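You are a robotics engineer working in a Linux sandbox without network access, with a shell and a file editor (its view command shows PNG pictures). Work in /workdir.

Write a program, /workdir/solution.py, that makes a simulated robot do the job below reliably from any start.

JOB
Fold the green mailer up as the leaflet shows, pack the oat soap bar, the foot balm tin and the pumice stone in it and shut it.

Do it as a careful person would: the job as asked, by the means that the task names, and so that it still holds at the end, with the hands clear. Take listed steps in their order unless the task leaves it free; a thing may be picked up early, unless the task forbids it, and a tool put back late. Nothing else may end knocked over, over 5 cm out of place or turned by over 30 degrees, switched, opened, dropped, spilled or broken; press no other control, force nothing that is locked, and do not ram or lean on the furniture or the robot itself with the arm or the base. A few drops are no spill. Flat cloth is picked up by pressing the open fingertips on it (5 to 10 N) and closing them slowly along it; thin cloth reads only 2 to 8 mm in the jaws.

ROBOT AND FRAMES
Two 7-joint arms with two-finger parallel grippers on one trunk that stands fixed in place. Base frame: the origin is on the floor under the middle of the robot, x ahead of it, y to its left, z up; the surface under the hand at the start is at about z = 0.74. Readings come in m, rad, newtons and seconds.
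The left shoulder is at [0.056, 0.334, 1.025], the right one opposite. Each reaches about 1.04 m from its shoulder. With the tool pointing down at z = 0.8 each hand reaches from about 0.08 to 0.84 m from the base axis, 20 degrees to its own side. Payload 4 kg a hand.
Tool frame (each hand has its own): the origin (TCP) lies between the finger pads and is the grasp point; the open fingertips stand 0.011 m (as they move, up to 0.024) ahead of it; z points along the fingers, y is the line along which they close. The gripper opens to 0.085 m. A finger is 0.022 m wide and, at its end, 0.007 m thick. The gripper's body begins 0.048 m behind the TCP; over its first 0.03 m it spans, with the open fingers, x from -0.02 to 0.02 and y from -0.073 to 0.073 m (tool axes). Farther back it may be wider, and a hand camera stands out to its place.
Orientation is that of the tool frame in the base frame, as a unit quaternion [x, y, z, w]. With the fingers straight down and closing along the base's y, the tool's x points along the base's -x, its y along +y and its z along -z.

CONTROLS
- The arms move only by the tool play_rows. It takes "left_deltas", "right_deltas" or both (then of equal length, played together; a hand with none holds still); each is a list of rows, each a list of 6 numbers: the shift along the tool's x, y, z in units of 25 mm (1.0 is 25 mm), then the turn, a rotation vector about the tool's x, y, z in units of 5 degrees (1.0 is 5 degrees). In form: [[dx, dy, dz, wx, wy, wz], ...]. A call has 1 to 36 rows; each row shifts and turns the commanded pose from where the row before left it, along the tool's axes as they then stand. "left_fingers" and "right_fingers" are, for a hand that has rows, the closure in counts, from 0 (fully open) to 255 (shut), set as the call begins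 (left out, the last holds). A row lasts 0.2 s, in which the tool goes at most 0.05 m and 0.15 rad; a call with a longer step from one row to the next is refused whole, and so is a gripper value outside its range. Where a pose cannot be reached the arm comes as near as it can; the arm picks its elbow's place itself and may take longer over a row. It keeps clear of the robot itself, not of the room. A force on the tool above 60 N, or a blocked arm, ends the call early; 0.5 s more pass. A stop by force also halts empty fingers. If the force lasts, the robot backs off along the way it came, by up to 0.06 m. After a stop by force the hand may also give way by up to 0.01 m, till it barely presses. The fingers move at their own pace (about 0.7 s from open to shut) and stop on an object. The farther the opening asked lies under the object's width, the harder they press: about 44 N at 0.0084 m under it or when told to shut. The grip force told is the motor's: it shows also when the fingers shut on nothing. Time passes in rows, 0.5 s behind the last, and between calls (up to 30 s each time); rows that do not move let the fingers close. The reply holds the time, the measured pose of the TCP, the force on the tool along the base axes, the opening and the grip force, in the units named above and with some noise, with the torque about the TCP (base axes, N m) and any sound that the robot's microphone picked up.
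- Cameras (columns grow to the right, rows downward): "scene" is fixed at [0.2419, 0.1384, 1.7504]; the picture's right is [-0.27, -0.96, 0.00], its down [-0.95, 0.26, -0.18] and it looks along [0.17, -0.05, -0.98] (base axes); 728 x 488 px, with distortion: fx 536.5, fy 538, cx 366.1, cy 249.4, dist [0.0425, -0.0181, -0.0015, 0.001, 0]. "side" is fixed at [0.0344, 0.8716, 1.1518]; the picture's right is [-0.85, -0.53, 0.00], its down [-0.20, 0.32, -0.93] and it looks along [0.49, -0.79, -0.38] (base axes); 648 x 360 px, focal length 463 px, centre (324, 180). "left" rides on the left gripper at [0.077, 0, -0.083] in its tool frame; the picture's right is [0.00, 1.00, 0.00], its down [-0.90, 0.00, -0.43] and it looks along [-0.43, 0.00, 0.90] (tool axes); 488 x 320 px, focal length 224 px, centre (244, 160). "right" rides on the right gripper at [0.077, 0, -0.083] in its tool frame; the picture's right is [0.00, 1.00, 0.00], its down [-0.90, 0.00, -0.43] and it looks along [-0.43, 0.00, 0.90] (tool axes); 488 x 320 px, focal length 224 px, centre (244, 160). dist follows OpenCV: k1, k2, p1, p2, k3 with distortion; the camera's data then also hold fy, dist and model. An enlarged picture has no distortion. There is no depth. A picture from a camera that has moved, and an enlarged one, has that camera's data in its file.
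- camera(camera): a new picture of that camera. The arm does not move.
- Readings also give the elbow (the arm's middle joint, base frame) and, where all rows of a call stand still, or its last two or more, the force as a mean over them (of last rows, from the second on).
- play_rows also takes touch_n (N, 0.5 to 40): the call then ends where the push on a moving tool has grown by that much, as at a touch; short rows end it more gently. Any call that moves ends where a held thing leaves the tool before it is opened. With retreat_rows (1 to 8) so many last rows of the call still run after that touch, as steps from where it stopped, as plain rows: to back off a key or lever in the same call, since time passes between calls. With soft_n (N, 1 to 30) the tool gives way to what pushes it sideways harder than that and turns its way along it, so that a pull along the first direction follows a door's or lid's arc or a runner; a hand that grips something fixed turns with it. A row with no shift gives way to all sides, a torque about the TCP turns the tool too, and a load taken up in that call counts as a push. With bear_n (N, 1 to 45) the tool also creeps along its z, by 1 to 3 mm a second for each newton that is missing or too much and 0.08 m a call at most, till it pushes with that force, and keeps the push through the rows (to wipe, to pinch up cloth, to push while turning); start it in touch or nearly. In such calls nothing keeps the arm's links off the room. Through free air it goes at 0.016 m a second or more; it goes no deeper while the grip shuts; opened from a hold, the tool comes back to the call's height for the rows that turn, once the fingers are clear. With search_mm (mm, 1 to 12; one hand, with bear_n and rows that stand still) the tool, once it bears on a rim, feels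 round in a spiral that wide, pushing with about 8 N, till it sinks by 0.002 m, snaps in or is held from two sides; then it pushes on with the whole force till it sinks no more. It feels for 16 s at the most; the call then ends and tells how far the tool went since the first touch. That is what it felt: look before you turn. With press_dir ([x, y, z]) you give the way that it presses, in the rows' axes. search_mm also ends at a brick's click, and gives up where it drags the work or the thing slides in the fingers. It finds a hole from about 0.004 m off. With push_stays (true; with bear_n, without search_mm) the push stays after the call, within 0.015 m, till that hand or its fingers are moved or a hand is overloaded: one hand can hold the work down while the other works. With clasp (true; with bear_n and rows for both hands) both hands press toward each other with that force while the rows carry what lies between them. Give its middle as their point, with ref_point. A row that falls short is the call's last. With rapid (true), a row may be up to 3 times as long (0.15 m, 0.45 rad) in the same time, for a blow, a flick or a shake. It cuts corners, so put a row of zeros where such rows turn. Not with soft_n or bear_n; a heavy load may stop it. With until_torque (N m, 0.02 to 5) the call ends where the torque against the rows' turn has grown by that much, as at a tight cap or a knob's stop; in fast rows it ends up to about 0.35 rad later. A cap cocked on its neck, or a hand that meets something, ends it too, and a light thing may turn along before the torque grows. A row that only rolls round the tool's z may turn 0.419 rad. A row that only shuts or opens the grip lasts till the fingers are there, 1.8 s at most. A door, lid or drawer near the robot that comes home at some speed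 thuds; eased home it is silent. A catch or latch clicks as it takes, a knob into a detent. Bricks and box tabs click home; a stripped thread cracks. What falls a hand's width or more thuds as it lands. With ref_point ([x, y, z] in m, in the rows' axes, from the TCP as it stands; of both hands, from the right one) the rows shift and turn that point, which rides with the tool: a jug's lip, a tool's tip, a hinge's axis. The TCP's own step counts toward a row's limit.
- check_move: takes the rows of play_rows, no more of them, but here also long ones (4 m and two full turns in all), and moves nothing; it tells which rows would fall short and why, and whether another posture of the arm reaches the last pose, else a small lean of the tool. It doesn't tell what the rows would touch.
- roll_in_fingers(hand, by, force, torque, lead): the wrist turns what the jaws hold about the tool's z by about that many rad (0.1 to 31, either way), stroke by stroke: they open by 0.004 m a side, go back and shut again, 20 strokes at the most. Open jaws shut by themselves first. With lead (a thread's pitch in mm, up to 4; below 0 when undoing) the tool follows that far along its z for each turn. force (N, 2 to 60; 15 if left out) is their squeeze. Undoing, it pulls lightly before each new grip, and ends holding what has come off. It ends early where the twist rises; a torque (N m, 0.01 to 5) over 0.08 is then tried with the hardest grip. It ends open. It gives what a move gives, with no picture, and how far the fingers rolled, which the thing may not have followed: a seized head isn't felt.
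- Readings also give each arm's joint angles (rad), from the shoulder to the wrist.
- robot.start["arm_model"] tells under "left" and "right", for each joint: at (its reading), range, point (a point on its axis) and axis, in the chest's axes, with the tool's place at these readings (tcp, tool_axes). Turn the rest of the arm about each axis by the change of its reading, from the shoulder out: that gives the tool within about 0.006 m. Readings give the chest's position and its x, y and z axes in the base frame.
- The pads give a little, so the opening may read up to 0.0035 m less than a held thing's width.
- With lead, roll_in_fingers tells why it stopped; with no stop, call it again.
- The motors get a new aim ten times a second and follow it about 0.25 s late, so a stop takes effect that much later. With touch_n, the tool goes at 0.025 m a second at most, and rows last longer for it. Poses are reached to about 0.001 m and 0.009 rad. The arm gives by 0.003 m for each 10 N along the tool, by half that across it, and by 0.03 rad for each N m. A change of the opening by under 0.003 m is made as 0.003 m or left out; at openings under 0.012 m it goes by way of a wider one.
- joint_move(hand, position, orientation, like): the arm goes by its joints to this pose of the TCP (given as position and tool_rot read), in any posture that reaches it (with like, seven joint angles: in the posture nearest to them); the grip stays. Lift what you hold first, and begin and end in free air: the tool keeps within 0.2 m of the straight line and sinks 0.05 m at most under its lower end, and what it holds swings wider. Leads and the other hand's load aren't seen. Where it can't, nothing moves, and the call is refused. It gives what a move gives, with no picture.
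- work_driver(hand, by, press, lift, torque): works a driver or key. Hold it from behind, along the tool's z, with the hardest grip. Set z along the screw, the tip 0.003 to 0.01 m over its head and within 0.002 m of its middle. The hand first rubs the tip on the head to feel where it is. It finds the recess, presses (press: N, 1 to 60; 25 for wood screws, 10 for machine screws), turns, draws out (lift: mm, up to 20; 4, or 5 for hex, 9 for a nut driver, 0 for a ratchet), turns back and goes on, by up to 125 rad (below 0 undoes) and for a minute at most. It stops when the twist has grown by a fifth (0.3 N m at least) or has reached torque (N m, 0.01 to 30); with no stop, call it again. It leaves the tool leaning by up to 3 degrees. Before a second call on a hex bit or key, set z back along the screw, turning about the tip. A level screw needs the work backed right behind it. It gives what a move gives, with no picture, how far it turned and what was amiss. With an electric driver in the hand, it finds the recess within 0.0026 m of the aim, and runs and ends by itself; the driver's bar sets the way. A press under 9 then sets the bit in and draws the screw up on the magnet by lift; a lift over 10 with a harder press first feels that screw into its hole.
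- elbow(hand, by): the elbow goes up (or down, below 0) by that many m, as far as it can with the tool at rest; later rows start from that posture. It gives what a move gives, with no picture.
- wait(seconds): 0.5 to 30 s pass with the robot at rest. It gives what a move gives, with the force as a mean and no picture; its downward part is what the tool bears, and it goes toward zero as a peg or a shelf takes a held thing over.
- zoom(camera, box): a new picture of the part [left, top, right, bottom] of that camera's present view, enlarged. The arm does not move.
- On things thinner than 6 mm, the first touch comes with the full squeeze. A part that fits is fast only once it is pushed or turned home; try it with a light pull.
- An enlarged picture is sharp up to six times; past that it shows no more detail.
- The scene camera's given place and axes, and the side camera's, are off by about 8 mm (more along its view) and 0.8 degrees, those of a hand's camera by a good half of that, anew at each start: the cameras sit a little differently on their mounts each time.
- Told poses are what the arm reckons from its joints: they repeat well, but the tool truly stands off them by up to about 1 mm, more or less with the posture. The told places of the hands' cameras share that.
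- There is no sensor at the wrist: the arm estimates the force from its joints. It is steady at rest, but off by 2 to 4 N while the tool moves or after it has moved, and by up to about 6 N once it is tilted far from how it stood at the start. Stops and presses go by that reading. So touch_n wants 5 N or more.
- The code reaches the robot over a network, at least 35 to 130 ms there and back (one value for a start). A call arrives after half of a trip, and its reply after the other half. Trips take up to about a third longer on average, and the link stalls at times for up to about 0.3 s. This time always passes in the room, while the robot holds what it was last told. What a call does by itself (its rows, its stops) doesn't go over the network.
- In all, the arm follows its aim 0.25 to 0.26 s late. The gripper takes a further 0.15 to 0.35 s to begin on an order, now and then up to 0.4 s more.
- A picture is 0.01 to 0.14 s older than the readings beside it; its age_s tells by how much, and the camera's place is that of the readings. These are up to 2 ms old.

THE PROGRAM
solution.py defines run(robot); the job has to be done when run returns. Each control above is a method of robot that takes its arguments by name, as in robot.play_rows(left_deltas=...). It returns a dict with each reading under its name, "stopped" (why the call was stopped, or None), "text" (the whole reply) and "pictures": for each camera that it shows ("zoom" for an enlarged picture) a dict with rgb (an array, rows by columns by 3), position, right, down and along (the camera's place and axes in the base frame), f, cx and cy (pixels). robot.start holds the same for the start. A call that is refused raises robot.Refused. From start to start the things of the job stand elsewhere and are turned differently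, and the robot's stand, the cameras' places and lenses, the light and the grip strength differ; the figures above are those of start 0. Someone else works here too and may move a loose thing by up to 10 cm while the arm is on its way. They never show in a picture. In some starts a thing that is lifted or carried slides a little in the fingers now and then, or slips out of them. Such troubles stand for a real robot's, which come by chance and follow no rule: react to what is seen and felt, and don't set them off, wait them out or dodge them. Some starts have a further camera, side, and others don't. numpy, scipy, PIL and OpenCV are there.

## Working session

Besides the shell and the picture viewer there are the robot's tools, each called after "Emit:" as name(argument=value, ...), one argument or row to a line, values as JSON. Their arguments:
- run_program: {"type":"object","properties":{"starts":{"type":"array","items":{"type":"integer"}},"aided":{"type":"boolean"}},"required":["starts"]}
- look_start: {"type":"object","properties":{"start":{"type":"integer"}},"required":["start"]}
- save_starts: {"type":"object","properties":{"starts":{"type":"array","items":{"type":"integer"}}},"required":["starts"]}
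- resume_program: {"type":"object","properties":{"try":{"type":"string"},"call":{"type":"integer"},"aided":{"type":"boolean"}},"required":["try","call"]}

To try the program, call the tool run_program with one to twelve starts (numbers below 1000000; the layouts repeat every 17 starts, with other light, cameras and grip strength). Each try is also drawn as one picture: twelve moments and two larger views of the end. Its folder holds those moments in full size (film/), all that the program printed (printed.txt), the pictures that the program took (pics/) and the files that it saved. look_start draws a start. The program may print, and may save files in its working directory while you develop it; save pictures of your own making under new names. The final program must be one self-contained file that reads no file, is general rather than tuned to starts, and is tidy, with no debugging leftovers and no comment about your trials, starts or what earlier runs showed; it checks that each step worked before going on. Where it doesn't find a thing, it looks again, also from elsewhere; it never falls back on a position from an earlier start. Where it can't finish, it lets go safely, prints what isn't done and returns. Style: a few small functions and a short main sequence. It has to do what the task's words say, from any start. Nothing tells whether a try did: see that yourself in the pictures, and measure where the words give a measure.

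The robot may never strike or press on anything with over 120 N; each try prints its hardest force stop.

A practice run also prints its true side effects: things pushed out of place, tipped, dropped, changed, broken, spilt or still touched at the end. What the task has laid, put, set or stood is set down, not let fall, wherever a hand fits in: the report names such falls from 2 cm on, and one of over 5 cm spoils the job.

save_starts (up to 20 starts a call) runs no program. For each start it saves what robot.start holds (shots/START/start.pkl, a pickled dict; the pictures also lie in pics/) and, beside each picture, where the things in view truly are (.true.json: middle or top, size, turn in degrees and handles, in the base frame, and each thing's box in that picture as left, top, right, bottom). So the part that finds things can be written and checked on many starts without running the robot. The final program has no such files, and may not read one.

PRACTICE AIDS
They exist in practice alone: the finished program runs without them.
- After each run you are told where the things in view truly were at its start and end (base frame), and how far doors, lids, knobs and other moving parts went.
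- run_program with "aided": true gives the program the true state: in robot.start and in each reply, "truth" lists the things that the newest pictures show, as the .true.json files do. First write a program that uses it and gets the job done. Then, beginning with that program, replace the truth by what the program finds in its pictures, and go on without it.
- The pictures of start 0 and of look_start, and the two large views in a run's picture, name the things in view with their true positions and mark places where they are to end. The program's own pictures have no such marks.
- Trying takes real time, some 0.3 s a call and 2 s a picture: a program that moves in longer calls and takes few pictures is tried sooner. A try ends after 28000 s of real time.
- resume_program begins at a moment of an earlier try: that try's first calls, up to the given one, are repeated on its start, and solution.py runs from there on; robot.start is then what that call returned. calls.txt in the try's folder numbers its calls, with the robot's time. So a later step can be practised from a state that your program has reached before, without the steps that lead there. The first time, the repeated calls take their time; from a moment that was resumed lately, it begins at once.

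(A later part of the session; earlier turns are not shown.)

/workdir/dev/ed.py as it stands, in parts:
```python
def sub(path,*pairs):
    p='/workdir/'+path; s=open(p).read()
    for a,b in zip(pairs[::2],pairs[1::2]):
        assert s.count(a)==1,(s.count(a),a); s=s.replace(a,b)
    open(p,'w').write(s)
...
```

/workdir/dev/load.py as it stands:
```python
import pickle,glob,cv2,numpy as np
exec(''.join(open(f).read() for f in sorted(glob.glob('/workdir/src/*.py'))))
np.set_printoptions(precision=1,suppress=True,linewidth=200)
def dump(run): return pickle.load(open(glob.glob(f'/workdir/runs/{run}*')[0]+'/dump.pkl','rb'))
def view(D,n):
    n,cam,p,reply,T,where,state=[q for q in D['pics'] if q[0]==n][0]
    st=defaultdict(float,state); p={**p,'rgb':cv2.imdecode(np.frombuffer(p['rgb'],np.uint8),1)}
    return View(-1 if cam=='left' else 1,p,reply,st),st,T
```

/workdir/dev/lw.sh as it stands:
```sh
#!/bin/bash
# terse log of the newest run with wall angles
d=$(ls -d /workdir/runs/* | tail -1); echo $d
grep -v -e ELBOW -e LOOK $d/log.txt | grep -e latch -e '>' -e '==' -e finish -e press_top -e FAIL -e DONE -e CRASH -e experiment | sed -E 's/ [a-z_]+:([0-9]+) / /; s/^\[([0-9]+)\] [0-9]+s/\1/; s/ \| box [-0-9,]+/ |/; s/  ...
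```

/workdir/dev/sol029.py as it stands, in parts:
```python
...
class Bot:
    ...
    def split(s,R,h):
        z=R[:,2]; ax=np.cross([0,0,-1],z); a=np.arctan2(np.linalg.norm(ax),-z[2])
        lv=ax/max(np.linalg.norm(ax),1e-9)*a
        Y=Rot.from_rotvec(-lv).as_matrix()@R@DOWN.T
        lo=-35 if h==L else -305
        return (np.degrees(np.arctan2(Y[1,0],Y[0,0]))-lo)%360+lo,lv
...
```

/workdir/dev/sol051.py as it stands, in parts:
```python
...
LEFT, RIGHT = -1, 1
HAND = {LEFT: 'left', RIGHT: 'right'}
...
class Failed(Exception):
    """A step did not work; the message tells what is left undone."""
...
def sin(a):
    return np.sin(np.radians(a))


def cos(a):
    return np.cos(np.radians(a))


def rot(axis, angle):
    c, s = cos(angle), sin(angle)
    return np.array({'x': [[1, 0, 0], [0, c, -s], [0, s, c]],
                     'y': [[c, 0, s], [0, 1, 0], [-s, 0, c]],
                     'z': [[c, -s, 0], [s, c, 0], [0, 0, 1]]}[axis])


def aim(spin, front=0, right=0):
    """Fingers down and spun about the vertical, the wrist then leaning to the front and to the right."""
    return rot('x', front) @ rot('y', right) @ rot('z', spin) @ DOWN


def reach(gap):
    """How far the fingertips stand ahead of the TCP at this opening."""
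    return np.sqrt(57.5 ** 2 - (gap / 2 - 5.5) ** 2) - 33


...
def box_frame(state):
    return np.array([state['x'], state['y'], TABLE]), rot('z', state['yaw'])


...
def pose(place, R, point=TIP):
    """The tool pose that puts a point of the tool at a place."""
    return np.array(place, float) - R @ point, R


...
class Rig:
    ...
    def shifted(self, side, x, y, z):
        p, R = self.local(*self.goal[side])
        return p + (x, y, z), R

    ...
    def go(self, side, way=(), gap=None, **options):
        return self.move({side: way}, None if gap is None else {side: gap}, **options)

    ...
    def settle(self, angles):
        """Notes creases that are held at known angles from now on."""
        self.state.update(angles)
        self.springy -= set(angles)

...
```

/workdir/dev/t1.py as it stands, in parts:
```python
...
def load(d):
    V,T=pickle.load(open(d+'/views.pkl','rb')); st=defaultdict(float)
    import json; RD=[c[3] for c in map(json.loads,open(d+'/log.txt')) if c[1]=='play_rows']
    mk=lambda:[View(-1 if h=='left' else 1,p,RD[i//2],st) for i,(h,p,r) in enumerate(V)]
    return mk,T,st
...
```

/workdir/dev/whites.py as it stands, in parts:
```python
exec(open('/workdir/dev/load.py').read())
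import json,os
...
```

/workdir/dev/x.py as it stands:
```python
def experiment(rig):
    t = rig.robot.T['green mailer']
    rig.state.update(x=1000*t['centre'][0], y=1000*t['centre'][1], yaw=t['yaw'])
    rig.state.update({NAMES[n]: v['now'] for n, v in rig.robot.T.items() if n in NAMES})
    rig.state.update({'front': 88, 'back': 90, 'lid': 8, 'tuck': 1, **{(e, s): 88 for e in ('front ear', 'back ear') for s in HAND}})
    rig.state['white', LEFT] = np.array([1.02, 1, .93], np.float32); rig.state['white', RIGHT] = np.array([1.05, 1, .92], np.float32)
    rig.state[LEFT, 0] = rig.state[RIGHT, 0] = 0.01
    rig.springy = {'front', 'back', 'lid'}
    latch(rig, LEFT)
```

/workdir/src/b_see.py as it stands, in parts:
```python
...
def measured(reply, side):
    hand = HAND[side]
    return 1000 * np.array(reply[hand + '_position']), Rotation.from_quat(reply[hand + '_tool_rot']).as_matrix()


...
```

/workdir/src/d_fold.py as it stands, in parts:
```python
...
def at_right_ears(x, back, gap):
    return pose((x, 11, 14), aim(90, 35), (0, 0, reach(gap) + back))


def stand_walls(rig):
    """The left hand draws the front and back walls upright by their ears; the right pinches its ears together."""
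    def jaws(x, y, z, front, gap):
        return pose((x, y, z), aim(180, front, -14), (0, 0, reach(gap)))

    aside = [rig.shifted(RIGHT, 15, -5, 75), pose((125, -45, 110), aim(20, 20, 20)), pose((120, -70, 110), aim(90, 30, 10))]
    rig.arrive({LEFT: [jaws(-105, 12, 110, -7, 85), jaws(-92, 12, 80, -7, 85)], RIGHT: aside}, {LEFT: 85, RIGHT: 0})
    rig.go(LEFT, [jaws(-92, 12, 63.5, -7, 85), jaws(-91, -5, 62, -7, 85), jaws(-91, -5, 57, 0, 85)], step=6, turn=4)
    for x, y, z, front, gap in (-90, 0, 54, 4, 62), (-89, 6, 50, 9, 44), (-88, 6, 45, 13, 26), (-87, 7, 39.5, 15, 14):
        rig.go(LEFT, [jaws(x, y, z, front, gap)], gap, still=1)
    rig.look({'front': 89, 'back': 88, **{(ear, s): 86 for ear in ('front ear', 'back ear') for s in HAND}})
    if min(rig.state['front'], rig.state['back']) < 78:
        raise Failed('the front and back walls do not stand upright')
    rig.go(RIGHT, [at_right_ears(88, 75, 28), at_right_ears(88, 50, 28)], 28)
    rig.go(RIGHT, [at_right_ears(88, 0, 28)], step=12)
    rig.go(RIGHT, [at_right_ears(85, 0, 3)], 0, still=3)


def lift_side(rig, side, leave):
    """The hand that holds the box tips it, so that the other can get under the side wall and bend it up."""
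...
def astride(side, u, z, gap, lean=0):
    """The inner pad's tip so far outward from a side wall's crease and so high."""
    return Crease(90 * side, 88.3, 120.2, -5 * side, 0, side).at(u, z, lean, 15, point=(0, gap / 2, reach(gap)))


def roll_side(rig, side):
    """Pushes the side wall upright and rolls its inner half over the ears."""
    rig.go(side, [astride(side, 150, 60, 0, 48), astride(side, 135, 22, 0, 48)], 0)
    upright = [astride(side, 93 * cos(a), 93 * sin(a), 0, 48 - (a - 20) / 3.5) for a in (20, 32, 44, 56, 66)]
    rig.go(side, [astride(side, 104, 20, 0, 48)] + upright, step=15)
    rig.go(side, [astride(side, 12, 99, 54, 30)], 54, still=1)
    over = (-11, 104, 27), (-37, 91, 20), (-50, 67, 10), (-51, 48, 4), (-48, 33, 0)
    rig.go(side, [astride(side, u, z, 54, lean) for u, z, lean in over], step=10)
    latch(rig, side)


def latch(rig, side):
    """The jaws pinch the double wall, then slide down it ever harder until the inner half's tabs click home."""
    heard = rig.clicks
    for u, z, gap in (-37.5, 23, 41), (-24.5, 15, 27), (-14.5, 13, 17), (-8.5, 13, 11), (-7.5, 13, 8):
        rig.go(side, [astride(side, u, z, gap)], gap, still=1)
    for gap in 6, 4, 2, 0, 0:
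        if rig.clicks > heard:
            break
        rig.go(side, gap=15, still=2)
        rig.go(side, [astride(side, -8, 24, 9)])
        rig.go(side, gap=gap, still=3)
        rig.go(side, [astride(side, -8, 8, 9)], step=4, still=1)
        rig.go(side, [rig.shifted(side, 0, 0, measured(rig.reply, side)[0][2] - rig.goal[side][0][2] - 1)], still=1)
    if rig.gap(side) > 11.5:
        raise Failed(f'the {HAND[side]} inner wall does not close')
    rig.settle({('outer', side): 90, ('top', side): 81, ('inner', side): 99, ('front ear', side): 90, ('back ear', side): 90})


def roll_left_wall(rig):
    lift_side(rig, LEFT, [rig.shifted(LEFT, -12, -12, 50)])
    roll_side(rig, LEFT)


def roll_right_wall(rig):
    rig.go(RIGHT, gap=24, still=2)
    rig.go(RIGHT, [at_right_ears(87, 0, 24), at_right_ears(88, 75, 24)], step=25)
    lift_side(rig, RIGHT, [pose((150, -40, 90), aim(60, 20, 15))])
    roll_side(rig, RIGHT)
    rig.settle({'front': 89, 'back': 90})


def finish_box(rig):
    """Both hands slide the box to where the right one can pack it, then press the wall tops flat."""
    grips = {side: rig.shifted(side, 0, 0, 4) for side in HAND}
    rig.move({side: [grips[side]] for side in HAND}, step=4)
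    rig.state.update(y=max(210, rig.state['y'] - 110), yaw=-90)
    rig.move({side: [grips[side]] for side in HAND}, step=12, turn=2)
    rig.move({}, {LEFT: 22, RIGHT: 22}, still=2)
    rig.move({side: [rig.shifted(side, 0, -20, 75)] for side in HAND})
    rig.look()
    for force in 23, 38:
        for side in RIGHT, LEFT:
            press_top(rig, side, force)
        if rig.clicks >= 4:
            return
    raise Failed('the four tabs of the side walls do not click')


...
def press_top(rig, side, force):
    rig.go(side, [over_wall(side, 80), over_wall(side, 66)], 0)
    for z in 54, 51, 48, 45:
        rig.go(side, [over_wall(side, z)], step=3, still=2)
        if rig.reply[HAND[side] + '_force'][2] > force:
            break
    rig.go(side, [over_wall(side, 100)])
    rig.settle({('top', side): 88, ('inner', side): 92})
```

```bash
cd /workdir && python3 - <<'E'
exec(open('/workdir/dev/load.py').read())
D=dump('062_start121')
for n,name,k,r,T in D['calls']:
    if n in (134,142,164,165,166,167,176,177,178,179,180,183):
        T={t['name'].replace('green mailer ',''):t for t in T}
        b=T['green mailer']; o=f'{n} '
        for nm,t in T.items():
            if 'now' in t and not 'wing' in nm and not 'tuck' in nm:
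                c=rot('z',-b['yaw'])@(1000*np.array(t['centre'])-(1000*b['centre'][0],1000*b['centre'][1],740))
                o+=f"{''.join(w[0] for w in nm.split())}={t['now']:.1f}{c.round().astype(int).tolist() if n<143 else ''} "
        print(o)
E
ls runs/062_start121/film runs/062_start121/pics
```

```text
134 liw=75.7[-65, 0, 39] low=89.4[-88, 0, 31] lwt=68.4[-85, 1, 61] lfe=89.4[-85, -31, 31] rfe=90.2[85, -33, 31] rbe=90.1[85, 29, 29] row=0.8[118, -1, 2] lbe=89.5[-85, 30, 29] rwt=0.4[150, 0, 2] fw=86.5[0, -56, 30] bw=91.4[0, 53, 31] 
142 liw=110.7[-82, 0, 33] low=90.1[-88, 0, 31] lwt=69.4[-85, 0, 61] lfe=89.6[-85, -32, 31] rfe=89.6[85, -32, 31] rbe=89.7[85, 30, 29] row=0.8[117, 0, 2] lbe=89.6[-85, 29, 29] rwt=0.4[150, 0, 2] fw=86.4[0, -56, 30] 
164 liw=111.2 low=90.0 lwt=68.9 lfe=89.6 rfe=79.1 rbe=82.1 row=0.8 lbe=89.6 rwt=0.4 fw=86.2 
165 liw=111.2 low=90.0 lwt=68.9 lfe=89.6 lbe=89.6 rfe=79.1 fw=86.2 rbe=82.1 row=0.8 
166 liw=111.2 low=90.0 lwt=68.9 lfe=89.6 lbe=89.6 fw=86.1 riw=0.2 bw=91.1 rwt=0.4 l=-4.6 
167 liw=111.2 low=90.0 lwt=68.8 lfe=89.6 lbe=89.6 fw=86.0 riw=0.2 bw=91.1 rwt=0.4 l=-4.6 
176 liw=111.4 low=90.0 lwt=68.7 lfe=89.6 lbe=89.6 riw=1.3 fw=85.6 rwt=1.3 bw=89.1 
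177 liw=111.4 low=90.1 lwt=68.6 lfe=89.6 riw=4.8 lbe=89.6 rwt=5.9 row=64.2 rfe=85.3 fw=85.4 
178 liw=111.5 low=90.0 lwt=68.6 lfe=89.6 riw=4.5 lbe=89.6 rwt=5.4 row=80.9 rfe=88.1 fw=85.2 
179 rwt=96.8 liw=111.6 low=90.0 riw=30.7 lwt=68.4 lfe=89.6 row=90.4 rfe=89.8 lbe=89.6 rbe=89.9 fw=85.2 
180 riw=49.7 liw=111.7 low=90.0 rwt=96.2 row=89.9 lwt=68.4 lfe=89.5 rfe=89.5 rbe=89.5 lbe=89.5 fw=85.3 
183 riw=99.0 row=89.6 liw=111.9 low=90.0 lwt=68.1 lfe=89.6 rwt=80.2 rfe=89.4 rbe=89.5 lbe=89.6 fw=85.3 
runs/062_start121/film:
00_189s.png
01_200s.png
02_200s.png
03_212s.png
04_224s.png
05_224s.png
06_237s.png
07_237s.png
08_250s.png
09_264s.png
10_264s.png
11_270s.png

runs/062_start121/pics:
202_left.json
202_left.png
203_right.json
203_right.png
208_left.json
208_left.png
209_right.json
209_right.png
226_left.json
226_left.png
227_right.json
227_right.png
```

```bash
cd /workdir && cat > dev/stand.py <<'E'
import sys
exec(open('/workdir/dev/load.py').read())
for run in sys.argv[1:]:
  for d in sorted(glob.glob(f'/workdir/runs/{run}*')):
    try: D=pickle.load(open(d+'/dump.pkl','rb')); a=D['marks']['stand_walls']['n']; b=D['marks']['roll_left_wall']['n']; e=D['marks']['roll_right_wall']['n']
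    except Exception: continue
    if 'calls' not in D: continue
    cur={}; o=d.split('/')[-1].replace('start','').ljust(8); st=defaultdict(float,D['marks']['roll_left_wall']['state'])
    for n,name,k,r,T in D['calls']:
        for t in T or []:
            if 'now' in t: cur[t['name'].replace('green mailer ','')]=t['now']
        if n==b-5:
            p,R=measured(r,LEFT); org,B=box_frame(st); q=B.T@(p+R[:,2]*reach(14)-org)
            o+=f" jaw {q.round(1)} F{r['left_force'][2]:4.1f} x{st['x']:.0f}"
        if n in (b-5,b,b+6,b+13): o+=f" | f{cur['front wall']:.1f} b{cur['back wall']:.1f}"
    print(o,f"lid {cur['lid']:.0f}")
E
python3 dev/stand.py 03 04
```

```text
037_1    jaw [-87.9   8.6  42.7] F 6.7 x477 | f91.7 b87.4 | f91.5 b87.4 | f91.5 b87.2 | f90.2 b86.7 lid 90
037_13   jaw [-86.5   8.6  43.1] F 8.1 x462 | f92.5 b88.4 | f92.5 b88.4 | f92.5 b88.9 | f91.3 b88.3 lid 1
037_3    jaw [-87.6   7.5  43.6] F 7.3 x519 | f90.5 b86.2 | f90.6 b86.2 | f90.6 b86.4 | f89.9 b86.2 lid 91
037_4    jaw [-87.    7.9  43. ] F 7.6 x472 | f91.1 b88.5 | f91.0 b88.5 | f90.9 b88.2 | f90.8 b88.1 lid 1
037_9    jaw [-88.    7.   44.1] F 7.3 x476 | f90.0 b83.9 | f90.0 b83.9 | f90.0 b83.7 | f89.9 b83.7 lid 90
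038_19   jaw [-88.    8.   42.9] F 5.7 x443 | f91.1 b87.4 | f91.1 b87.4 | f91.1 b87.3 | f90.1 b86.9 lid 63
038_22   jaw [-87.9   7.1  42.7] F 7.1 x444 | f92.5 b87.9 | f92.5 b87.9 | f92.4 b87.8 | f90.2 b87.2 lid 74
038_23   jaw [-87.    7.5  42.8] F 5.5 x442 | f92.5 b88.1 | f92.5 b88.1 | f92.4 b88.0 | f90.1 b87.6 lid 1
038_24   jaw [-88.2   6.4  43.2] F 8.1 x483 | f91.5 b88.1 | f90.7 b88.1 | f90.7 b87.3 | f90.5 b87.2 lid 74
038_25   jaw [-87.5   7.1  42.4] F 7.2 x464 | f92.5 b87.6 | f92.3 b87.6 | f92.3 b87.4 | f91.2 b86.8 lid 45
038_27   jaw [-88.2   6.5  43. ] F 6.6 x465 | f89.8 b87.6 | f89.9 b87.6 | f89.8 b87.5 | f88.7 b87.1 lid 74
039_11   jaw [-87.    8.   43.3] F 6.2 x448 | f89.4 b88.4 | f89.3 b88.4 | f89.3 b88.1 | f89.2 b88.1 lid 91
039_14   jaw [-87.2   7.9  42.6] F 6.6 x460 | f91.5 b89.0 | f91.5 b89.0 | f91.4 b88.7 | f90.7 b88.6 lid 1
039_15   jaw [-87.6   8.1  43.2] F 6.1 x473 | f90.7 b86.7 | f90.6 b86.7 | f90.6 b86.4 | f90.2 b86.5 lid 90
039_16   jaw [-88.3   7.6  42.4] F 7.7 x461 | f88.5 b87.8 | f88.2 b87.8 | f88.2 b87.4 | f88.2 b87.4 lid 90
039_19   jaw [-86.8   7.1  43.2] F 5.1 x446 | f89.8 b86.8 | f89.5 b86.8 | f89.5 b86.4 | f89.4 b86.4 lid 89
039_23   jaw [-87.1   7.5  43.4] F 7.8 x444 | f90.7 b87.8 | f90.9 b87.8 | f90.8 b88.1 | f89.9 b88.0 lid 90
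039_25   jaw [-88.1   8.2  43.3] F 6.6 x464 | f91.4 b88.0 | f91.5 b88.0 | f91.5 b87.9 | f90.4 b87.5 lid 89
039_27   jaw [-87.8   7.   43.2] F 7.9 x466 | f89.4 b87.7 | f89.5 b87.7 | f89.5 b87.9 | f89.3 b87.9 lid 91
040_0    jaw [-87.7   7.2  43.1] F 5.1 x444 | f87.9 b87.5 | f87.8 b87.5 | f87.7 b87.4 | f87.7 b87.3 lid 91
040_14   jaw [-86.7   7.3  42.8] F 6.2 x453 | f91.2 b89.2 | f90.7 b89.2 | f90.6 b88.5 | f90.2 b88.3 lid 1
040_2    jaw [-88.1   8.7  42.9] F 5.7 x446 | f87.8 b87.8 | f87.3 b87.8 | f87.2 b87.0 | f87.1 b87.0 lid 91
040_3    jaw [-88.    6.8  43.2] F 5.3 x519 | f91.4 b85.6 | f91.0 b85.6 | f90.9 b85.2 | f90.6 b85.0 lid 72
040_7    jaw [-87.    7.2  43.6] F 8.1 x483 | f91.3 b89.3 | f90.8 b89.3 | f90.8 b89.0 | f89.9 b88.7 lid 0
040_8    jaw [-87.9   7.2  43. ] F 7.9 x464 | f90.6 b86.7 | f90.7 b86.7 | f90.6 b86.8 | f88.6 b86.1 lid 1
042_103  jaw [-87.8   8.2  42.1] F 3.6 x474 | f90.0 b87.0 | f90.0 b87.0 | f89.9 b86.9 | f89.8 b86.8 lid 89
042_105  jaw [-87.6   7.6  45. ] F 8.6 x519 | f85.1 b82.7 | f85.4 b82.7 | f85.3 b83.0 | f85.1 b82.8 lid 8
049_111  jaw [-88.3   8.5  42.3] F 6.8 x475 | f89.8 b89.2 | f89.6 b89.2 | f89.6 b89.0 | f89.6 b89.0 lid 90
049_112  jaw [-87.2   7.5  41.9] F 8.2 x465 | f92.6 b90.0 | f92.0 b90.0 | f91.9 b89.4 | f90.2 b88.8 lid 91
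049_113  jaw [-86.7   6.8  42.7] F 8.7 x440 | f91.7 b88.9 | f91.8 b88.9 | f91.8 b89.0 | f90.7 b88.6 lid 89
049_114  jaw [-88.2   5.9  42.7] F 7.2 x443 | f91.1 b86.8 | f90.0 b86.8 | f90.0 b85.6 | f89.9 b85.6 lid 90
049_115  jaw [-86.6   7.   43.2] F 7.6 x466 | f92.6 b87.3 | f92.4 b87.3 | f92.3 b87.3 | f90.8 b86.6 lid 72
049_116  jaw [-87.4   7.7  43. ] F 6.7 x452 | f92.5 b86.4 | f92.5 b86.4 | f92.4 b86.5 | f90.3 b86.1 lid 91
049_117  jaw [-87.5   8.7  42.5] F 6.9 x470 | f90.0 b88.2 | f89.8 b88.2 | f89.8 b87.9 | f89.4 b87.7 lid 90
049_118  jaw [-87.3   7.2  42.7] F 6.7 x462 | f89.5 b87.7 | f89.2 b87.7 | f89.2 b87.3 | f89.2 b87.2 lid 90
```

```bash
cd /workdir && python3 - <<'E'
s=open('src/d_fold.py').read()
a=s.index('def roll_side('); b=s.index('def finish_box(')
s=s[:a]+'''def roll_side(rig, side):
    """Pushes the side wall upright, rolls its inner half over the ears and pinches the two together."""
    rig.go(side, [astride(side, 150, 60, 0, 48), astride(side, 135, 22, 0, 48)], 0)
    upright = [astride(side, 93 * cos(a), 93 * sin(a), 0, 48 - (a - 20) / 3.5) for a in (20, 32, 44, 56, 66)]
    rig.go(side, [astride(side, 104, 20, 0, 48)] + upright, step=15)
    rig.go(side, [astride(side, 12, 99, 54, 30)], 54, still=1)
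    over = (-11, 104, 27), (-37, 91, 20), (-50, 67, 10), (-51, 48, 4), (-48, 33, 0)
    rig.go(side, [astride(side, u, z, 54, lean) for u, z, lean in over], step=10)
    pinch(rig, side)


def pinch(rig, side):
    clicks = rig.clicks + 2
    for u, z, gap in (-37.5, 23, 41), (-24.5, 15, 27), (-14.5, 13, 17), (-8.5, 13, 11), (-7.5, 13, 8):
        rig.go(side, [astride(side, u, z, gap)], gap, still=1)
    seat(rig, side, clicks, (8, 7, 6))
    if rig.gap(side) > 11.5:
        raise Failed(f'the {HAND[side]} inner wall does not close')
    rig.settle({('outer', side): 90, ('top', side): 81, ('inner', side): 99, ('front ear', side): 90, ('back ear', side): 90})


def seat(rig, side, clicks, gaps):
    """The jaws slide down a double wall to draw its tabs into their slots, until so many clicks have been heard."""
    for gap in gaps:
        if rig.clicks >= clicks:
            return
        rig.go(side, gap=15, still=2)
        rig.go(side, [astride(side, -8, 24, 9)])
        rig.go(side, gap=gap, still=3)
        rig.go(side, [astride(side, -8, 7, 9)], step=4, still=1)
        rig.go(side, [rig.shifted(side, 0, 0, measured(rig.reply, side)[0][2] - rig.goal[side][0][2] - 1)], still=1)


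def roll_left_wall(rig):
    lift_side(rig, LEFT, [rig.shifted(LEFT, -12, -12, 50)])
    roll_side(rig, LEFT)


def roll_right_wall(rig):
    """A wall that has not clicked yet gets further tries once the ears are let go and both walls stand."""
    rig.go(RIGHT, gap=24, still=2)
    rig.go(RIGHT, [at_right_ears(87, 0, 24), at_right_ears(88, 75, 24)], step=25)
    lift_side(rig, RIGHT, [pose((150, -40, 90), aim(60, 20, 15))])
    roll_side(rig, RIGHT)
    for side in LEFT, RIGHT, LEFT:
        seat(rig, side, 4, (8, 7, 5))
    rig.settle({'front': 89, 'back': 90})


'''+s[b:]
open('src/d_fold.py','w').write(s)
E
sed -i 's/latch(rig, LEFT)/pinch(rig, LEFT)/' dev/x.py; sed -i 's/-e latch/-e pinch -e seat/' dev/lw.sh
python3 dev/mk.py raw 133 dev/x.py roll_right_wall finish_box
```

```text
(no output)
```

Emit:
resume_program(
  try="051_start121",
  call=133,
  aided=true,
)

```text
start 121: the program ran to its end; ended at 291 s after 71 calls; force stops 0; side effects: none; picture: runs/063_start121/film.png
truly, at the start (base frame, m): green mailer middle [0.327, 0.173, 0.741], turned -98.0 degrees; oat soap bar middle [0.364, -0.155, 0.755], turned -71.0 degrees; green mailer inside top [0.331, 0.172, 0.743], turned -98.0 degrees; foot balm tin middle [0.437, -0.129, 0.754], turned -71.0 degrees; pumice stone middle [0.511, -0.103, 0.755], turned -71.0 degrees; gift tray middle [0.437, -0.129, 0.746], turned -71.0 degrees; green mailer left lid wing middle [0.504, 0.247, 0.741], turned to 0.0 degrees (shut 90.0, open 0.0); green mailer left back ear middle [0.423, 0.269, 0.741], turned to 0.0 degrees (shut 90.0, open 0.0); green mailer lid middle [0.49, 0.15, 0.741], turned to -0.0 degrees (shut 90.0, open 0.0); green mailer back wall middle [0.41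, 0.161, 0.741], turned to -0.0 degrees (shut 90.0, open 0.0); green mailer tuck flap middle [0.567, 0.14, 0.741], turned to -0.0 degrees (shut 90.0, open 0.0); green mailer left outer wall middle [0.343, 0.289, 0.741], turned to -0.0 degrees (shut 90.0, open 0.0); green mailer right lid wing middle [0.477, 0.053, 0.741], turned to 0.0 degrees (shut 90.0, open 0.0); green mailer left wall top middle [0.348, 0.321, 0.741], turned to 0.0 degrees (shut 90.0, open 0.0); green mailer left inner wall middle [0.352, 0.353, 0.741], turned to 0.0 degrees (shut 90.0, open 0.0); green mailer right back ear middle [0.393, 0.054, 0.741], turned to 0.0 degrees (shut 90.0, open 0.0)
truly, at the end (base frame, m): green mailer middle [0.45, 0.211, 0.741], turned -90.0 degrees; oat soap bar middle [0.364, -0.155, 0.755], turned -71.0 degrees; green mailer inside top [0.454, 0.211, 0.743], turned -90.0 degrees; foot balm tin middle [0.437, -0.129, 0.754], turned -71.0 degrees; pumice stone middle [0.511, -0.103, 0.755], turned -71.0 degrees; green mailer right wall top middle [0.45, 0.126, 0.8], turned to 80.4 degrees (shut 90.0, open 0.0); green mailer left wall top middle [0.45, 0.296, 0.799], turned to 92.8 degrees (shut 90.0, open 0.0); green mailer right lid wing middle [0.509, 0.113, 0.852], turned to 0.0 degrees (shut 90.0, open 0.0); green mailer left lid wing middle [0.509, 0.309, 0.852], turned to 2.9 degrees (shut 90.0, open 0.0); green mailer right inner wall middle [0.45, 0.13, 0.772], turned to 98.8 degrees (shut 90.0, open 0.0); green mailer left inner wall middle [0.45, 0.292, 0.771], turned to 86.5 degrees (shut 90.0, open 0.0); green mailer right outer wall middle [0.45, 0.123, 0.771], turned to 89.6 degrees (shut 90.0, open 0.0); green mailer left outer wall middle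 [0.45, 0.3, 0.771], turned to 89.5 degrees (shut 90.0, open 0.0); green mailer left front ear middle [0.42, 0.296, 0.769], turned to 89.5 degrees (shut 90.0, open 0.0); green mailer right front ear middle [0.419, 0.126, 0.769], turned to 89.5 degrees (shut 90.0, open 0.0); green mailer right back ear middle [0.48, 0.126, 0.769], turned to 89.5 degrees (shut 90.0, open 0.0)
truly, parts that move: green mailer left lid wing turns from 90 (shut) to 0 (open) degrees: 0 at the start, 0 to 2.9 on the way, 2.9 at the end; green mailer left back ear turns from 90 (shut) to 0 (open) degrees: 0 at the start, 0 to 90 on the way, 90 at the end; green mailer lid turns from 90 (shut) to 0 (open) degrees: -0 at the start, -4.6 to -0 on the way, -4.6 at the end; green mailer back wall turns from 90 (shut) to 0 (open) degrees: -0 at the start, -0 to 91.5 on the way, 88 at the end; green mailer tuck flap turns from 90 (shut) to 0 (open) degrees: -0 at the start, -0 to -0 on the way, -0 at the end; green mailer left outer wall turns from 90 (shut) to 0 (open) degrees: -0 at the start, -0 to 90.4 on the way, 89.5 at the end; green mailer right lid wing turns from 90 (shut) to 0 (open) degrees: 0 at the start, 0 to 0 on the way, 0 at the end; green mailer left wall top turns from 90 (shut) to 0 (open) degrees: 0 at the start, 0 to 94 on the way, 92.8 at the end
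DONE
```

```bash
cd /workdir && dev/lw.sh | sed 's/ Lo=90//; s/ Ro=90//' | head -70
```

```text
/workdir/runs/063_start121
== experiment
134 |l [-72,-5,22] F[0,0,1] g42/1 | back=91 front=86 Li=76 Lo=89 Lt=68
135 |l [-78,-5,14] F[0,1,1] g28/0 | front=86 Li=88 Lo=88 Lt=72
136 |l [-83,-6,12] F[1,0,0] g17/1 | front=86 Li=100 Lo=89 Lt=72
137 |l [-86,-6,13] F[2,0,0] g11/1 | front=86 Li=109 Lt=70
138 |l [-86,-6,12] F[0,-1,1] g10/4 | front=86 Li=111 Lt=69
139 |l [-86,-6,12] F[1,-1,1] g15/0 | front=86 Li=109 Lt=67
140 |l [-85,-6,23] F[1,1,-2] g15/0 | front=86 Li=108 Lt=66
141 |l [-86,-6,23] F[0,-2,-1] g9/23 | front=86 Li=113 Lt=67
142 |l [-86,-5,21] F[-2,-7,34] g9/24 | front=86 Li=112 Lt=68
143 |l [-86,-5,20] F[0,-1,4] g9/23 | front=86 Li=111 Lt=69
144 |l [-86,-5,21] F[1,1,0] g15/0 | front=86 Li=106 Lt=69
145 |l [-85,-6,23] F[1,-1,-2] g16/1 | front=86 Li=107 Lt=67
146 |l [-86,-6,23] F[0,-1,0] g10/7 | front=86 Li=112 Lt=68
147 |l [-86,-4,12] F[0,-2,12] g10/8 | front=86 Li=110 Lt=70
148 |l [-86,-5,12] F[-1,0,4] g10/7 | front=86 Li=109 Lt=71
149 |l [-86,-5,12] F[0,-1,1] g15/0 | front=86 Li=108 Lt=68
150 |l [-86,-6,23] F[1,-1,-2] g15/1 | front=86 Li=109 Lt=65
151 |l [-86,-6,23] F[1,0,-1] g9/27 | front=86 Li=114 Lt=66
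152 |l [-86,-6,21] F[-3,-8,36] g9/27 | front=86 Li=112 Lt=68
153 |l [-86,-6,21] F[0,-3,5] g9/28 | front=86 Li=112 Lt=68
== roll_right_wall
170 |r [71,-6,22] F[-2,2,5] g42/1 | front=84 Li=112 Lt=68 Ri=58 Rt=91
171 |r [75,-6,16] F[-4,1,7] g27/2 | front=84 Li=112 Lt=68 Ri=73 Ro=89 Rt=91
172 |r [78,-6,16] F[-8,2,6] g19/6 | front=84 Li=112 Lt=67 Ri=88 Ro=89 Rt=81
173 |r [84,-6,13] F[-3,0,3] g11/1 | front=84 Li=112 Lt=68 Ri=100 Rt=80
    > heard: click, click
    > stopped in row 2 (right hand): the held thing left the tool; the commanded pose is now the measured one
174 |r [84,-6,13] F[-5,-1,3] g12/2 | front=84 Li=112 Lt=68 Ri=100 Rt=80
175 |r [84,-5,13] F[-5,0,3] g9/2 | front=84 Li=112 Lt=68 Ri=100 Rt=80
176 |l [-88,-11,21] F[1,-1,0] g15/0 | front=86 Li=112 Lt=67 Ri=100 Rt=80
177 |l [-85,-5,24] F[2,-1,0] g15/0 | front=86 Li=110 Lt=64 Ri=100 Rt=80
178 |l [-86,-5,24] F[1,-1,1] g9/23 | front=86 Li=115 Lt=64 Ri=100 Rt=80
179 |l [-86,-5,22] F[-3,-8,36] g10/25 | front=86 Li=104 Lt=77 Ri=100 Rt=80
180 |l [-86,-5,21] F[-1,-2,4] g10/25 | front=86 Li=102 Lt=78 Ri=100 Rt=80
181 |l [-86,-5,21] F[0,-1,1] g15/0 | front=86 Li=104 Lt=76 Ri=100 Rt=80
182 |l [-86,-5,24] F[-1,0,0] g15/0 | front=86 Li=104 Lt=76 Ri=100 Rt=80
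183 |l [-86,-5,24] F[-2,-1,0] g10/8 | front=86 Li=105 Lt=75 Ri=100 Rt=80
184 |l [-86,-3,13] F[-2,0,14] g9/9 | front=86 Li=103 Lt=77 Ri=100 Rt=80
185 |l [-86,-5,13] F[-2,2,3] g10/9 | front=86 Li=103 Lt=78 Ri=100 Rt=80
186 |l [-86,-5,11] F[0,0,0] g15/0 | front=86 Li=103 Lt=76 Ri=100 Rt=80
187 |l [-86,-5,23] F[-1,0,0] g15/0 | front=86 Li=103 Lt=76 Ri=100 Rt=80
188 |l [-86,-5,24] F[-1,0,1] g9/29 | front=86 Li=105 Lt=76 Ri=100 Rt=80
189 |l [-86,-5,23] F[-3,-7,39] g10/29 | front=88 Li=99 Lt=81 Ri=100 Rt=80
    > heard: click, click
190 |l [-86,-5,23] F[-1,-1,5] g10/28 | front=88 Li=99 Lt=81 Ri=100 Rt=80
== finish_box
191 |l [-86,-5,26] F[0,-1,1] g10/29 |r [85,-5,17] F[-1,0,1] g9/23 | front=88 Li=99 Lt=81 Ri=100 Rt=80
192 |l [-86,-5,26] F[-1,0,1] g10/28 |r [85,-6,17] F[-2,1,2] g9/23 | front=89 Li=99 Lt=81 Ri=100 Rt=80
193 |l [-86,-5,26] F[-2,1,0] g22/0 |r [85,-6,17] F[-1,0,2] g22/0 | Li=99 Lt=80 Ri=99 Rt=80
194 |l [-85,-26,101] F[-1,1,0] g22/0 |r [86,-25,92] F[-2,1,2] g22/0 | Li=99 Lt=80 Ri=99 Rt=80
197 |r [85,0,66] F[0,1,4] g0/30 | Li=99 Lt=80 Ri=99 Rt=80
198 |r [84,0,63] F[1,0,19] g0/32 | Li=99 Lt=80 Ri=99 Rt=80
199 |r [83,0,63] F[3,-1,24] g0/32 | Li=99 Lt=80 Ri=99 Rt=80
200 |r [85,1,100] F[-1,0,0] g0/30 | Li=99 Lt=80 Ri=99 Rt=80
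201 |l [-85,0,66] F[-1,0,1] g0/31 | Li=99 Lt=80 Ri=99 Rt=80
202 |l [-84,0,62] F[0,-4,23] g0/31 | Li=86 Lt=94 Ri=99 Rt=80
203 |l [-84,0,62] F[-1,-5,29] g0/31 | Li=86 Lt=94 Ri=99 Rt=80
204 |l [-85,-1,100] F[-1,0,0] g0/31 | Li=86 Lt=93 Ri=99 Rt=80
DONE
```

```bash
cd /workdir && for d in runs/039* runs/040* runs/042* runs/049*; do [ -f $d/log.txt ] && echo "$(basename $d) $(sed -n '/== finish_box/,/== hold_lid/p' $d/log.txt | grep press_top | sed -E 's/.*\|(l|r) \[[-0-9]+,[-0-9]+,([0-9]+)\] F\[[-0-9]+,[-0-9]+,([-0-9]+)\].*Lt=([0-9]+).*Rt=([0-9]+).*/\1\3N:\4,\5/' | grep -v -E '^(l|r)-?[0-9]N' | cut -c1-12 | tr '\n' ' ')"; done
```

```text
039_start11 r17N:80,80 r22N:80,81 r26N:80,89 l21N:92,88 l26N:94,88 
039_start14 r14N:80,81 r18N:80,83 r22N:80,88 r26N:80,91 l24N:90,90 l29N:94,90 l36N:94,90 l43N:94,90 
039_start15 r13N:80,82 r17N:80,85 r22N:80,89 r27N:80,92 l20N:85,91 l27N:91,91 
039_start16 r13N:82,80 r17N:82,84 r20N:82,90 r24N:82,94 l21N:83,93 l27N:88,93 
039_start19 r14N:81,84 r18N:81,87 r22N:81,91 r27N:81,94 l19N:87,93 l25N:93,93 
039_start23 r16N:81,82 r20N:81,84 r24N:81,89 l20N:88,89 l26N:92,89 
039_start25 r12N:81,82 r16N:81,85 r19N:81,88 r24N:81,92 l22N:93,91 l30N:94,91 
039_start27 r16N:82,85 r20N:82,89 r24N:82,94 l22N:89,93 l29N:94,93 
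040_start0 r13N:81,82 r18N:81,86 r23N:81,90 r26N:81,92 l20N:92,91 l26N:94,91 
040_start14 r13N:80,82 r17N:80,86 r21N:80,90 r26N:80,94 l21N:90,92 l27N:94,92 r12N:93,92 r17N:93,92 r22N:93,92 r27N:93,93 l20N:93,92 l27N:94,92 l35N:94,92 l42N:94,92 
040_start2 r13N:82,82 r17N:82,87 r20N:82,93 r25N:82,94 l20N:86,93 l27N:91,93 
040_start3 r13N:80,82 r17N:80,86 r21N:80,90 r26N:80,94 l16N:84,93 l21N:88,93 l27N:93,93 
040_start7 r18N:80,82 r22N:80,85 r26N:80,90 l20N:84,88 l27N:89,88 
040_start8 r14N:82,84 r18N:82,89 r22N:82,92 r26N:82,94 l20N:88,93 l27N:94,93 
042_start103 r14N:80,82 r19N:80,83 r22N:80,92 r27N:80,94 l19N:86,93 l25N:91,93 
042_start105 r12N:71,73 r16N:71,76 r20N:71,79 r25N:71,80 l22N:84,81 l26N:88,81 
049_start111 r13N:79,80 r17N:79,80 r22N:80,82 r26N:80,94 l20N:84,93 l25N:88,93 
049_start112 r13N:81,84 r16N:81,87 r21N:81,91 r26N:81,94 l22N:89,93 l28N:94,93 
049_start113 r15N:81,83 r19N:81,88 r24N:81,92 l21N:90,92 l27N:94,92 
049_start114 r14N:79,80 r18N:79,80 r23N:79,87 r26N:79,94 l23N:86,93 l31N:91,93 
049_start115 r12N:80,81 r16N:80,81 r21N:80,81 r24N:80,93 l20N:87,92 l25N:91,92 
049_start116 r13N:80,80 r17N:80,86 r20N:80,92 r25N:80,94 l18N:83,93 l25N:88,93 
049_start117 r15N:81,86 r18N:81,90 r22N:81,94 r26N:81,94 l20N:88,93 l26N:93,93 
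049_start118 r15N:81,83 r19N:81,88 r23N:81,94 r28N:81,94 l20N:88,93 l25N:92,93 
```

```bash
cd /workdir && python3 - <<'E'
import sys; sys.path.insert(0,'dev')
from ed import sub
sub('src/d_fold.py','for force in 23, 38:','for force in 27, 38:','for z in 54, 51, 48, 45:','for z in 54, 51, 48, 45, 42:')
E
python3 dev/mk.py dev && python3 dev/dry2.py 3 2>&1 | tail -5; cat dev/sum.py | head -30
```

```text
layout 3 edge 372.0 tray [ 612. -188.] blank [559, 157, -29] work [432. 215. 517. 215.]
   -> [472. 215. -55.]   -> [432. 215. -81.]   -> [432. 215. -90.]   -> [517. 215. -90.]
   t=431 calls=211 pics=84 elbows=22
   left {'raise_back': 'j6=2.10@24'}
   right {'fold_wings': 'sw=110@194'}
import sys,glob,re
for d in sorted(sum((glob.glob(f'/workdir/runs/{a}*') for a in sys.argv[1:]),[])):
    try: L=open(d+'/log.txt').read().split('\n')
    except Exception: continue
    o=[];step=None;notes=[]
    for l in L:
        if l.startswith('=='): step=[l[3:],0,0]; o.append(step)
        elif l.startswith('['):
            n=l[1:l.index(']')]
            if 'ELBOW' not in l: step[1]+=1
            for f in re.findall(r'F\[(.*?)\]',l): step[2]=max(step[2],sum(int(x)**2 for x in f.split(','))**.5)
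        elif 'LOOK' in l:
            m=re.search(r'LOOK\[(\d+)\] (?:err (\S+),(\S+),(\S+) )?q(\S+) (\S+)s',l)
            e=[abs(float(x or 0)) for x in m.groups()[1:4]]
            if max(e[:2])>3 or e[2]>1.6 or float(m[5])<.65 or float(m[6])>1: notes.append(m[0][4:])
        elif 'FIND' in l:
            m=re.search(r'FIND\[(\d+)\] (\w+).*?(\[.*?\]|None)(?: true (\[.*?\]) (\S+) tilt(\d+))?',l)
            if m[3]=='None': notes.append(f'[{m[1]}]{m[2]}:None')
            elif m[4]:
                a,b=([float(x) for x in k[1:-1].split()] for k in(m[3],m[4])); t=(a[2]-float(m[5])+90)%180-90 if m[2]!='foot' else 0
                if max(abs(a[0]-b[0]),abs(a[1]-b[1]))>2.5 or abs(t)>3: notes.append(f'[{m[1]}]{m[2]}:{a[0]-b[0]:.0f},{a[1]-b[1]:.0f},{t:.0f}')
        elif l.startswith('    >') and 'click' not in l: notes.append(f'[{n}]'+('reach' if 'reach' in l else 'left-tool' if 'left the tool' in l else l[6:60]))
    print(d.split('/')[-1],' '.join(f"{''.join(w[0] for w in s.split('_')) if '_' in s else s[:4]}{c}/{f:.0f}" for s,c,f in o),'|',[l for l in L if l][-1][:100]); print('    ','; '.join(notes))
```

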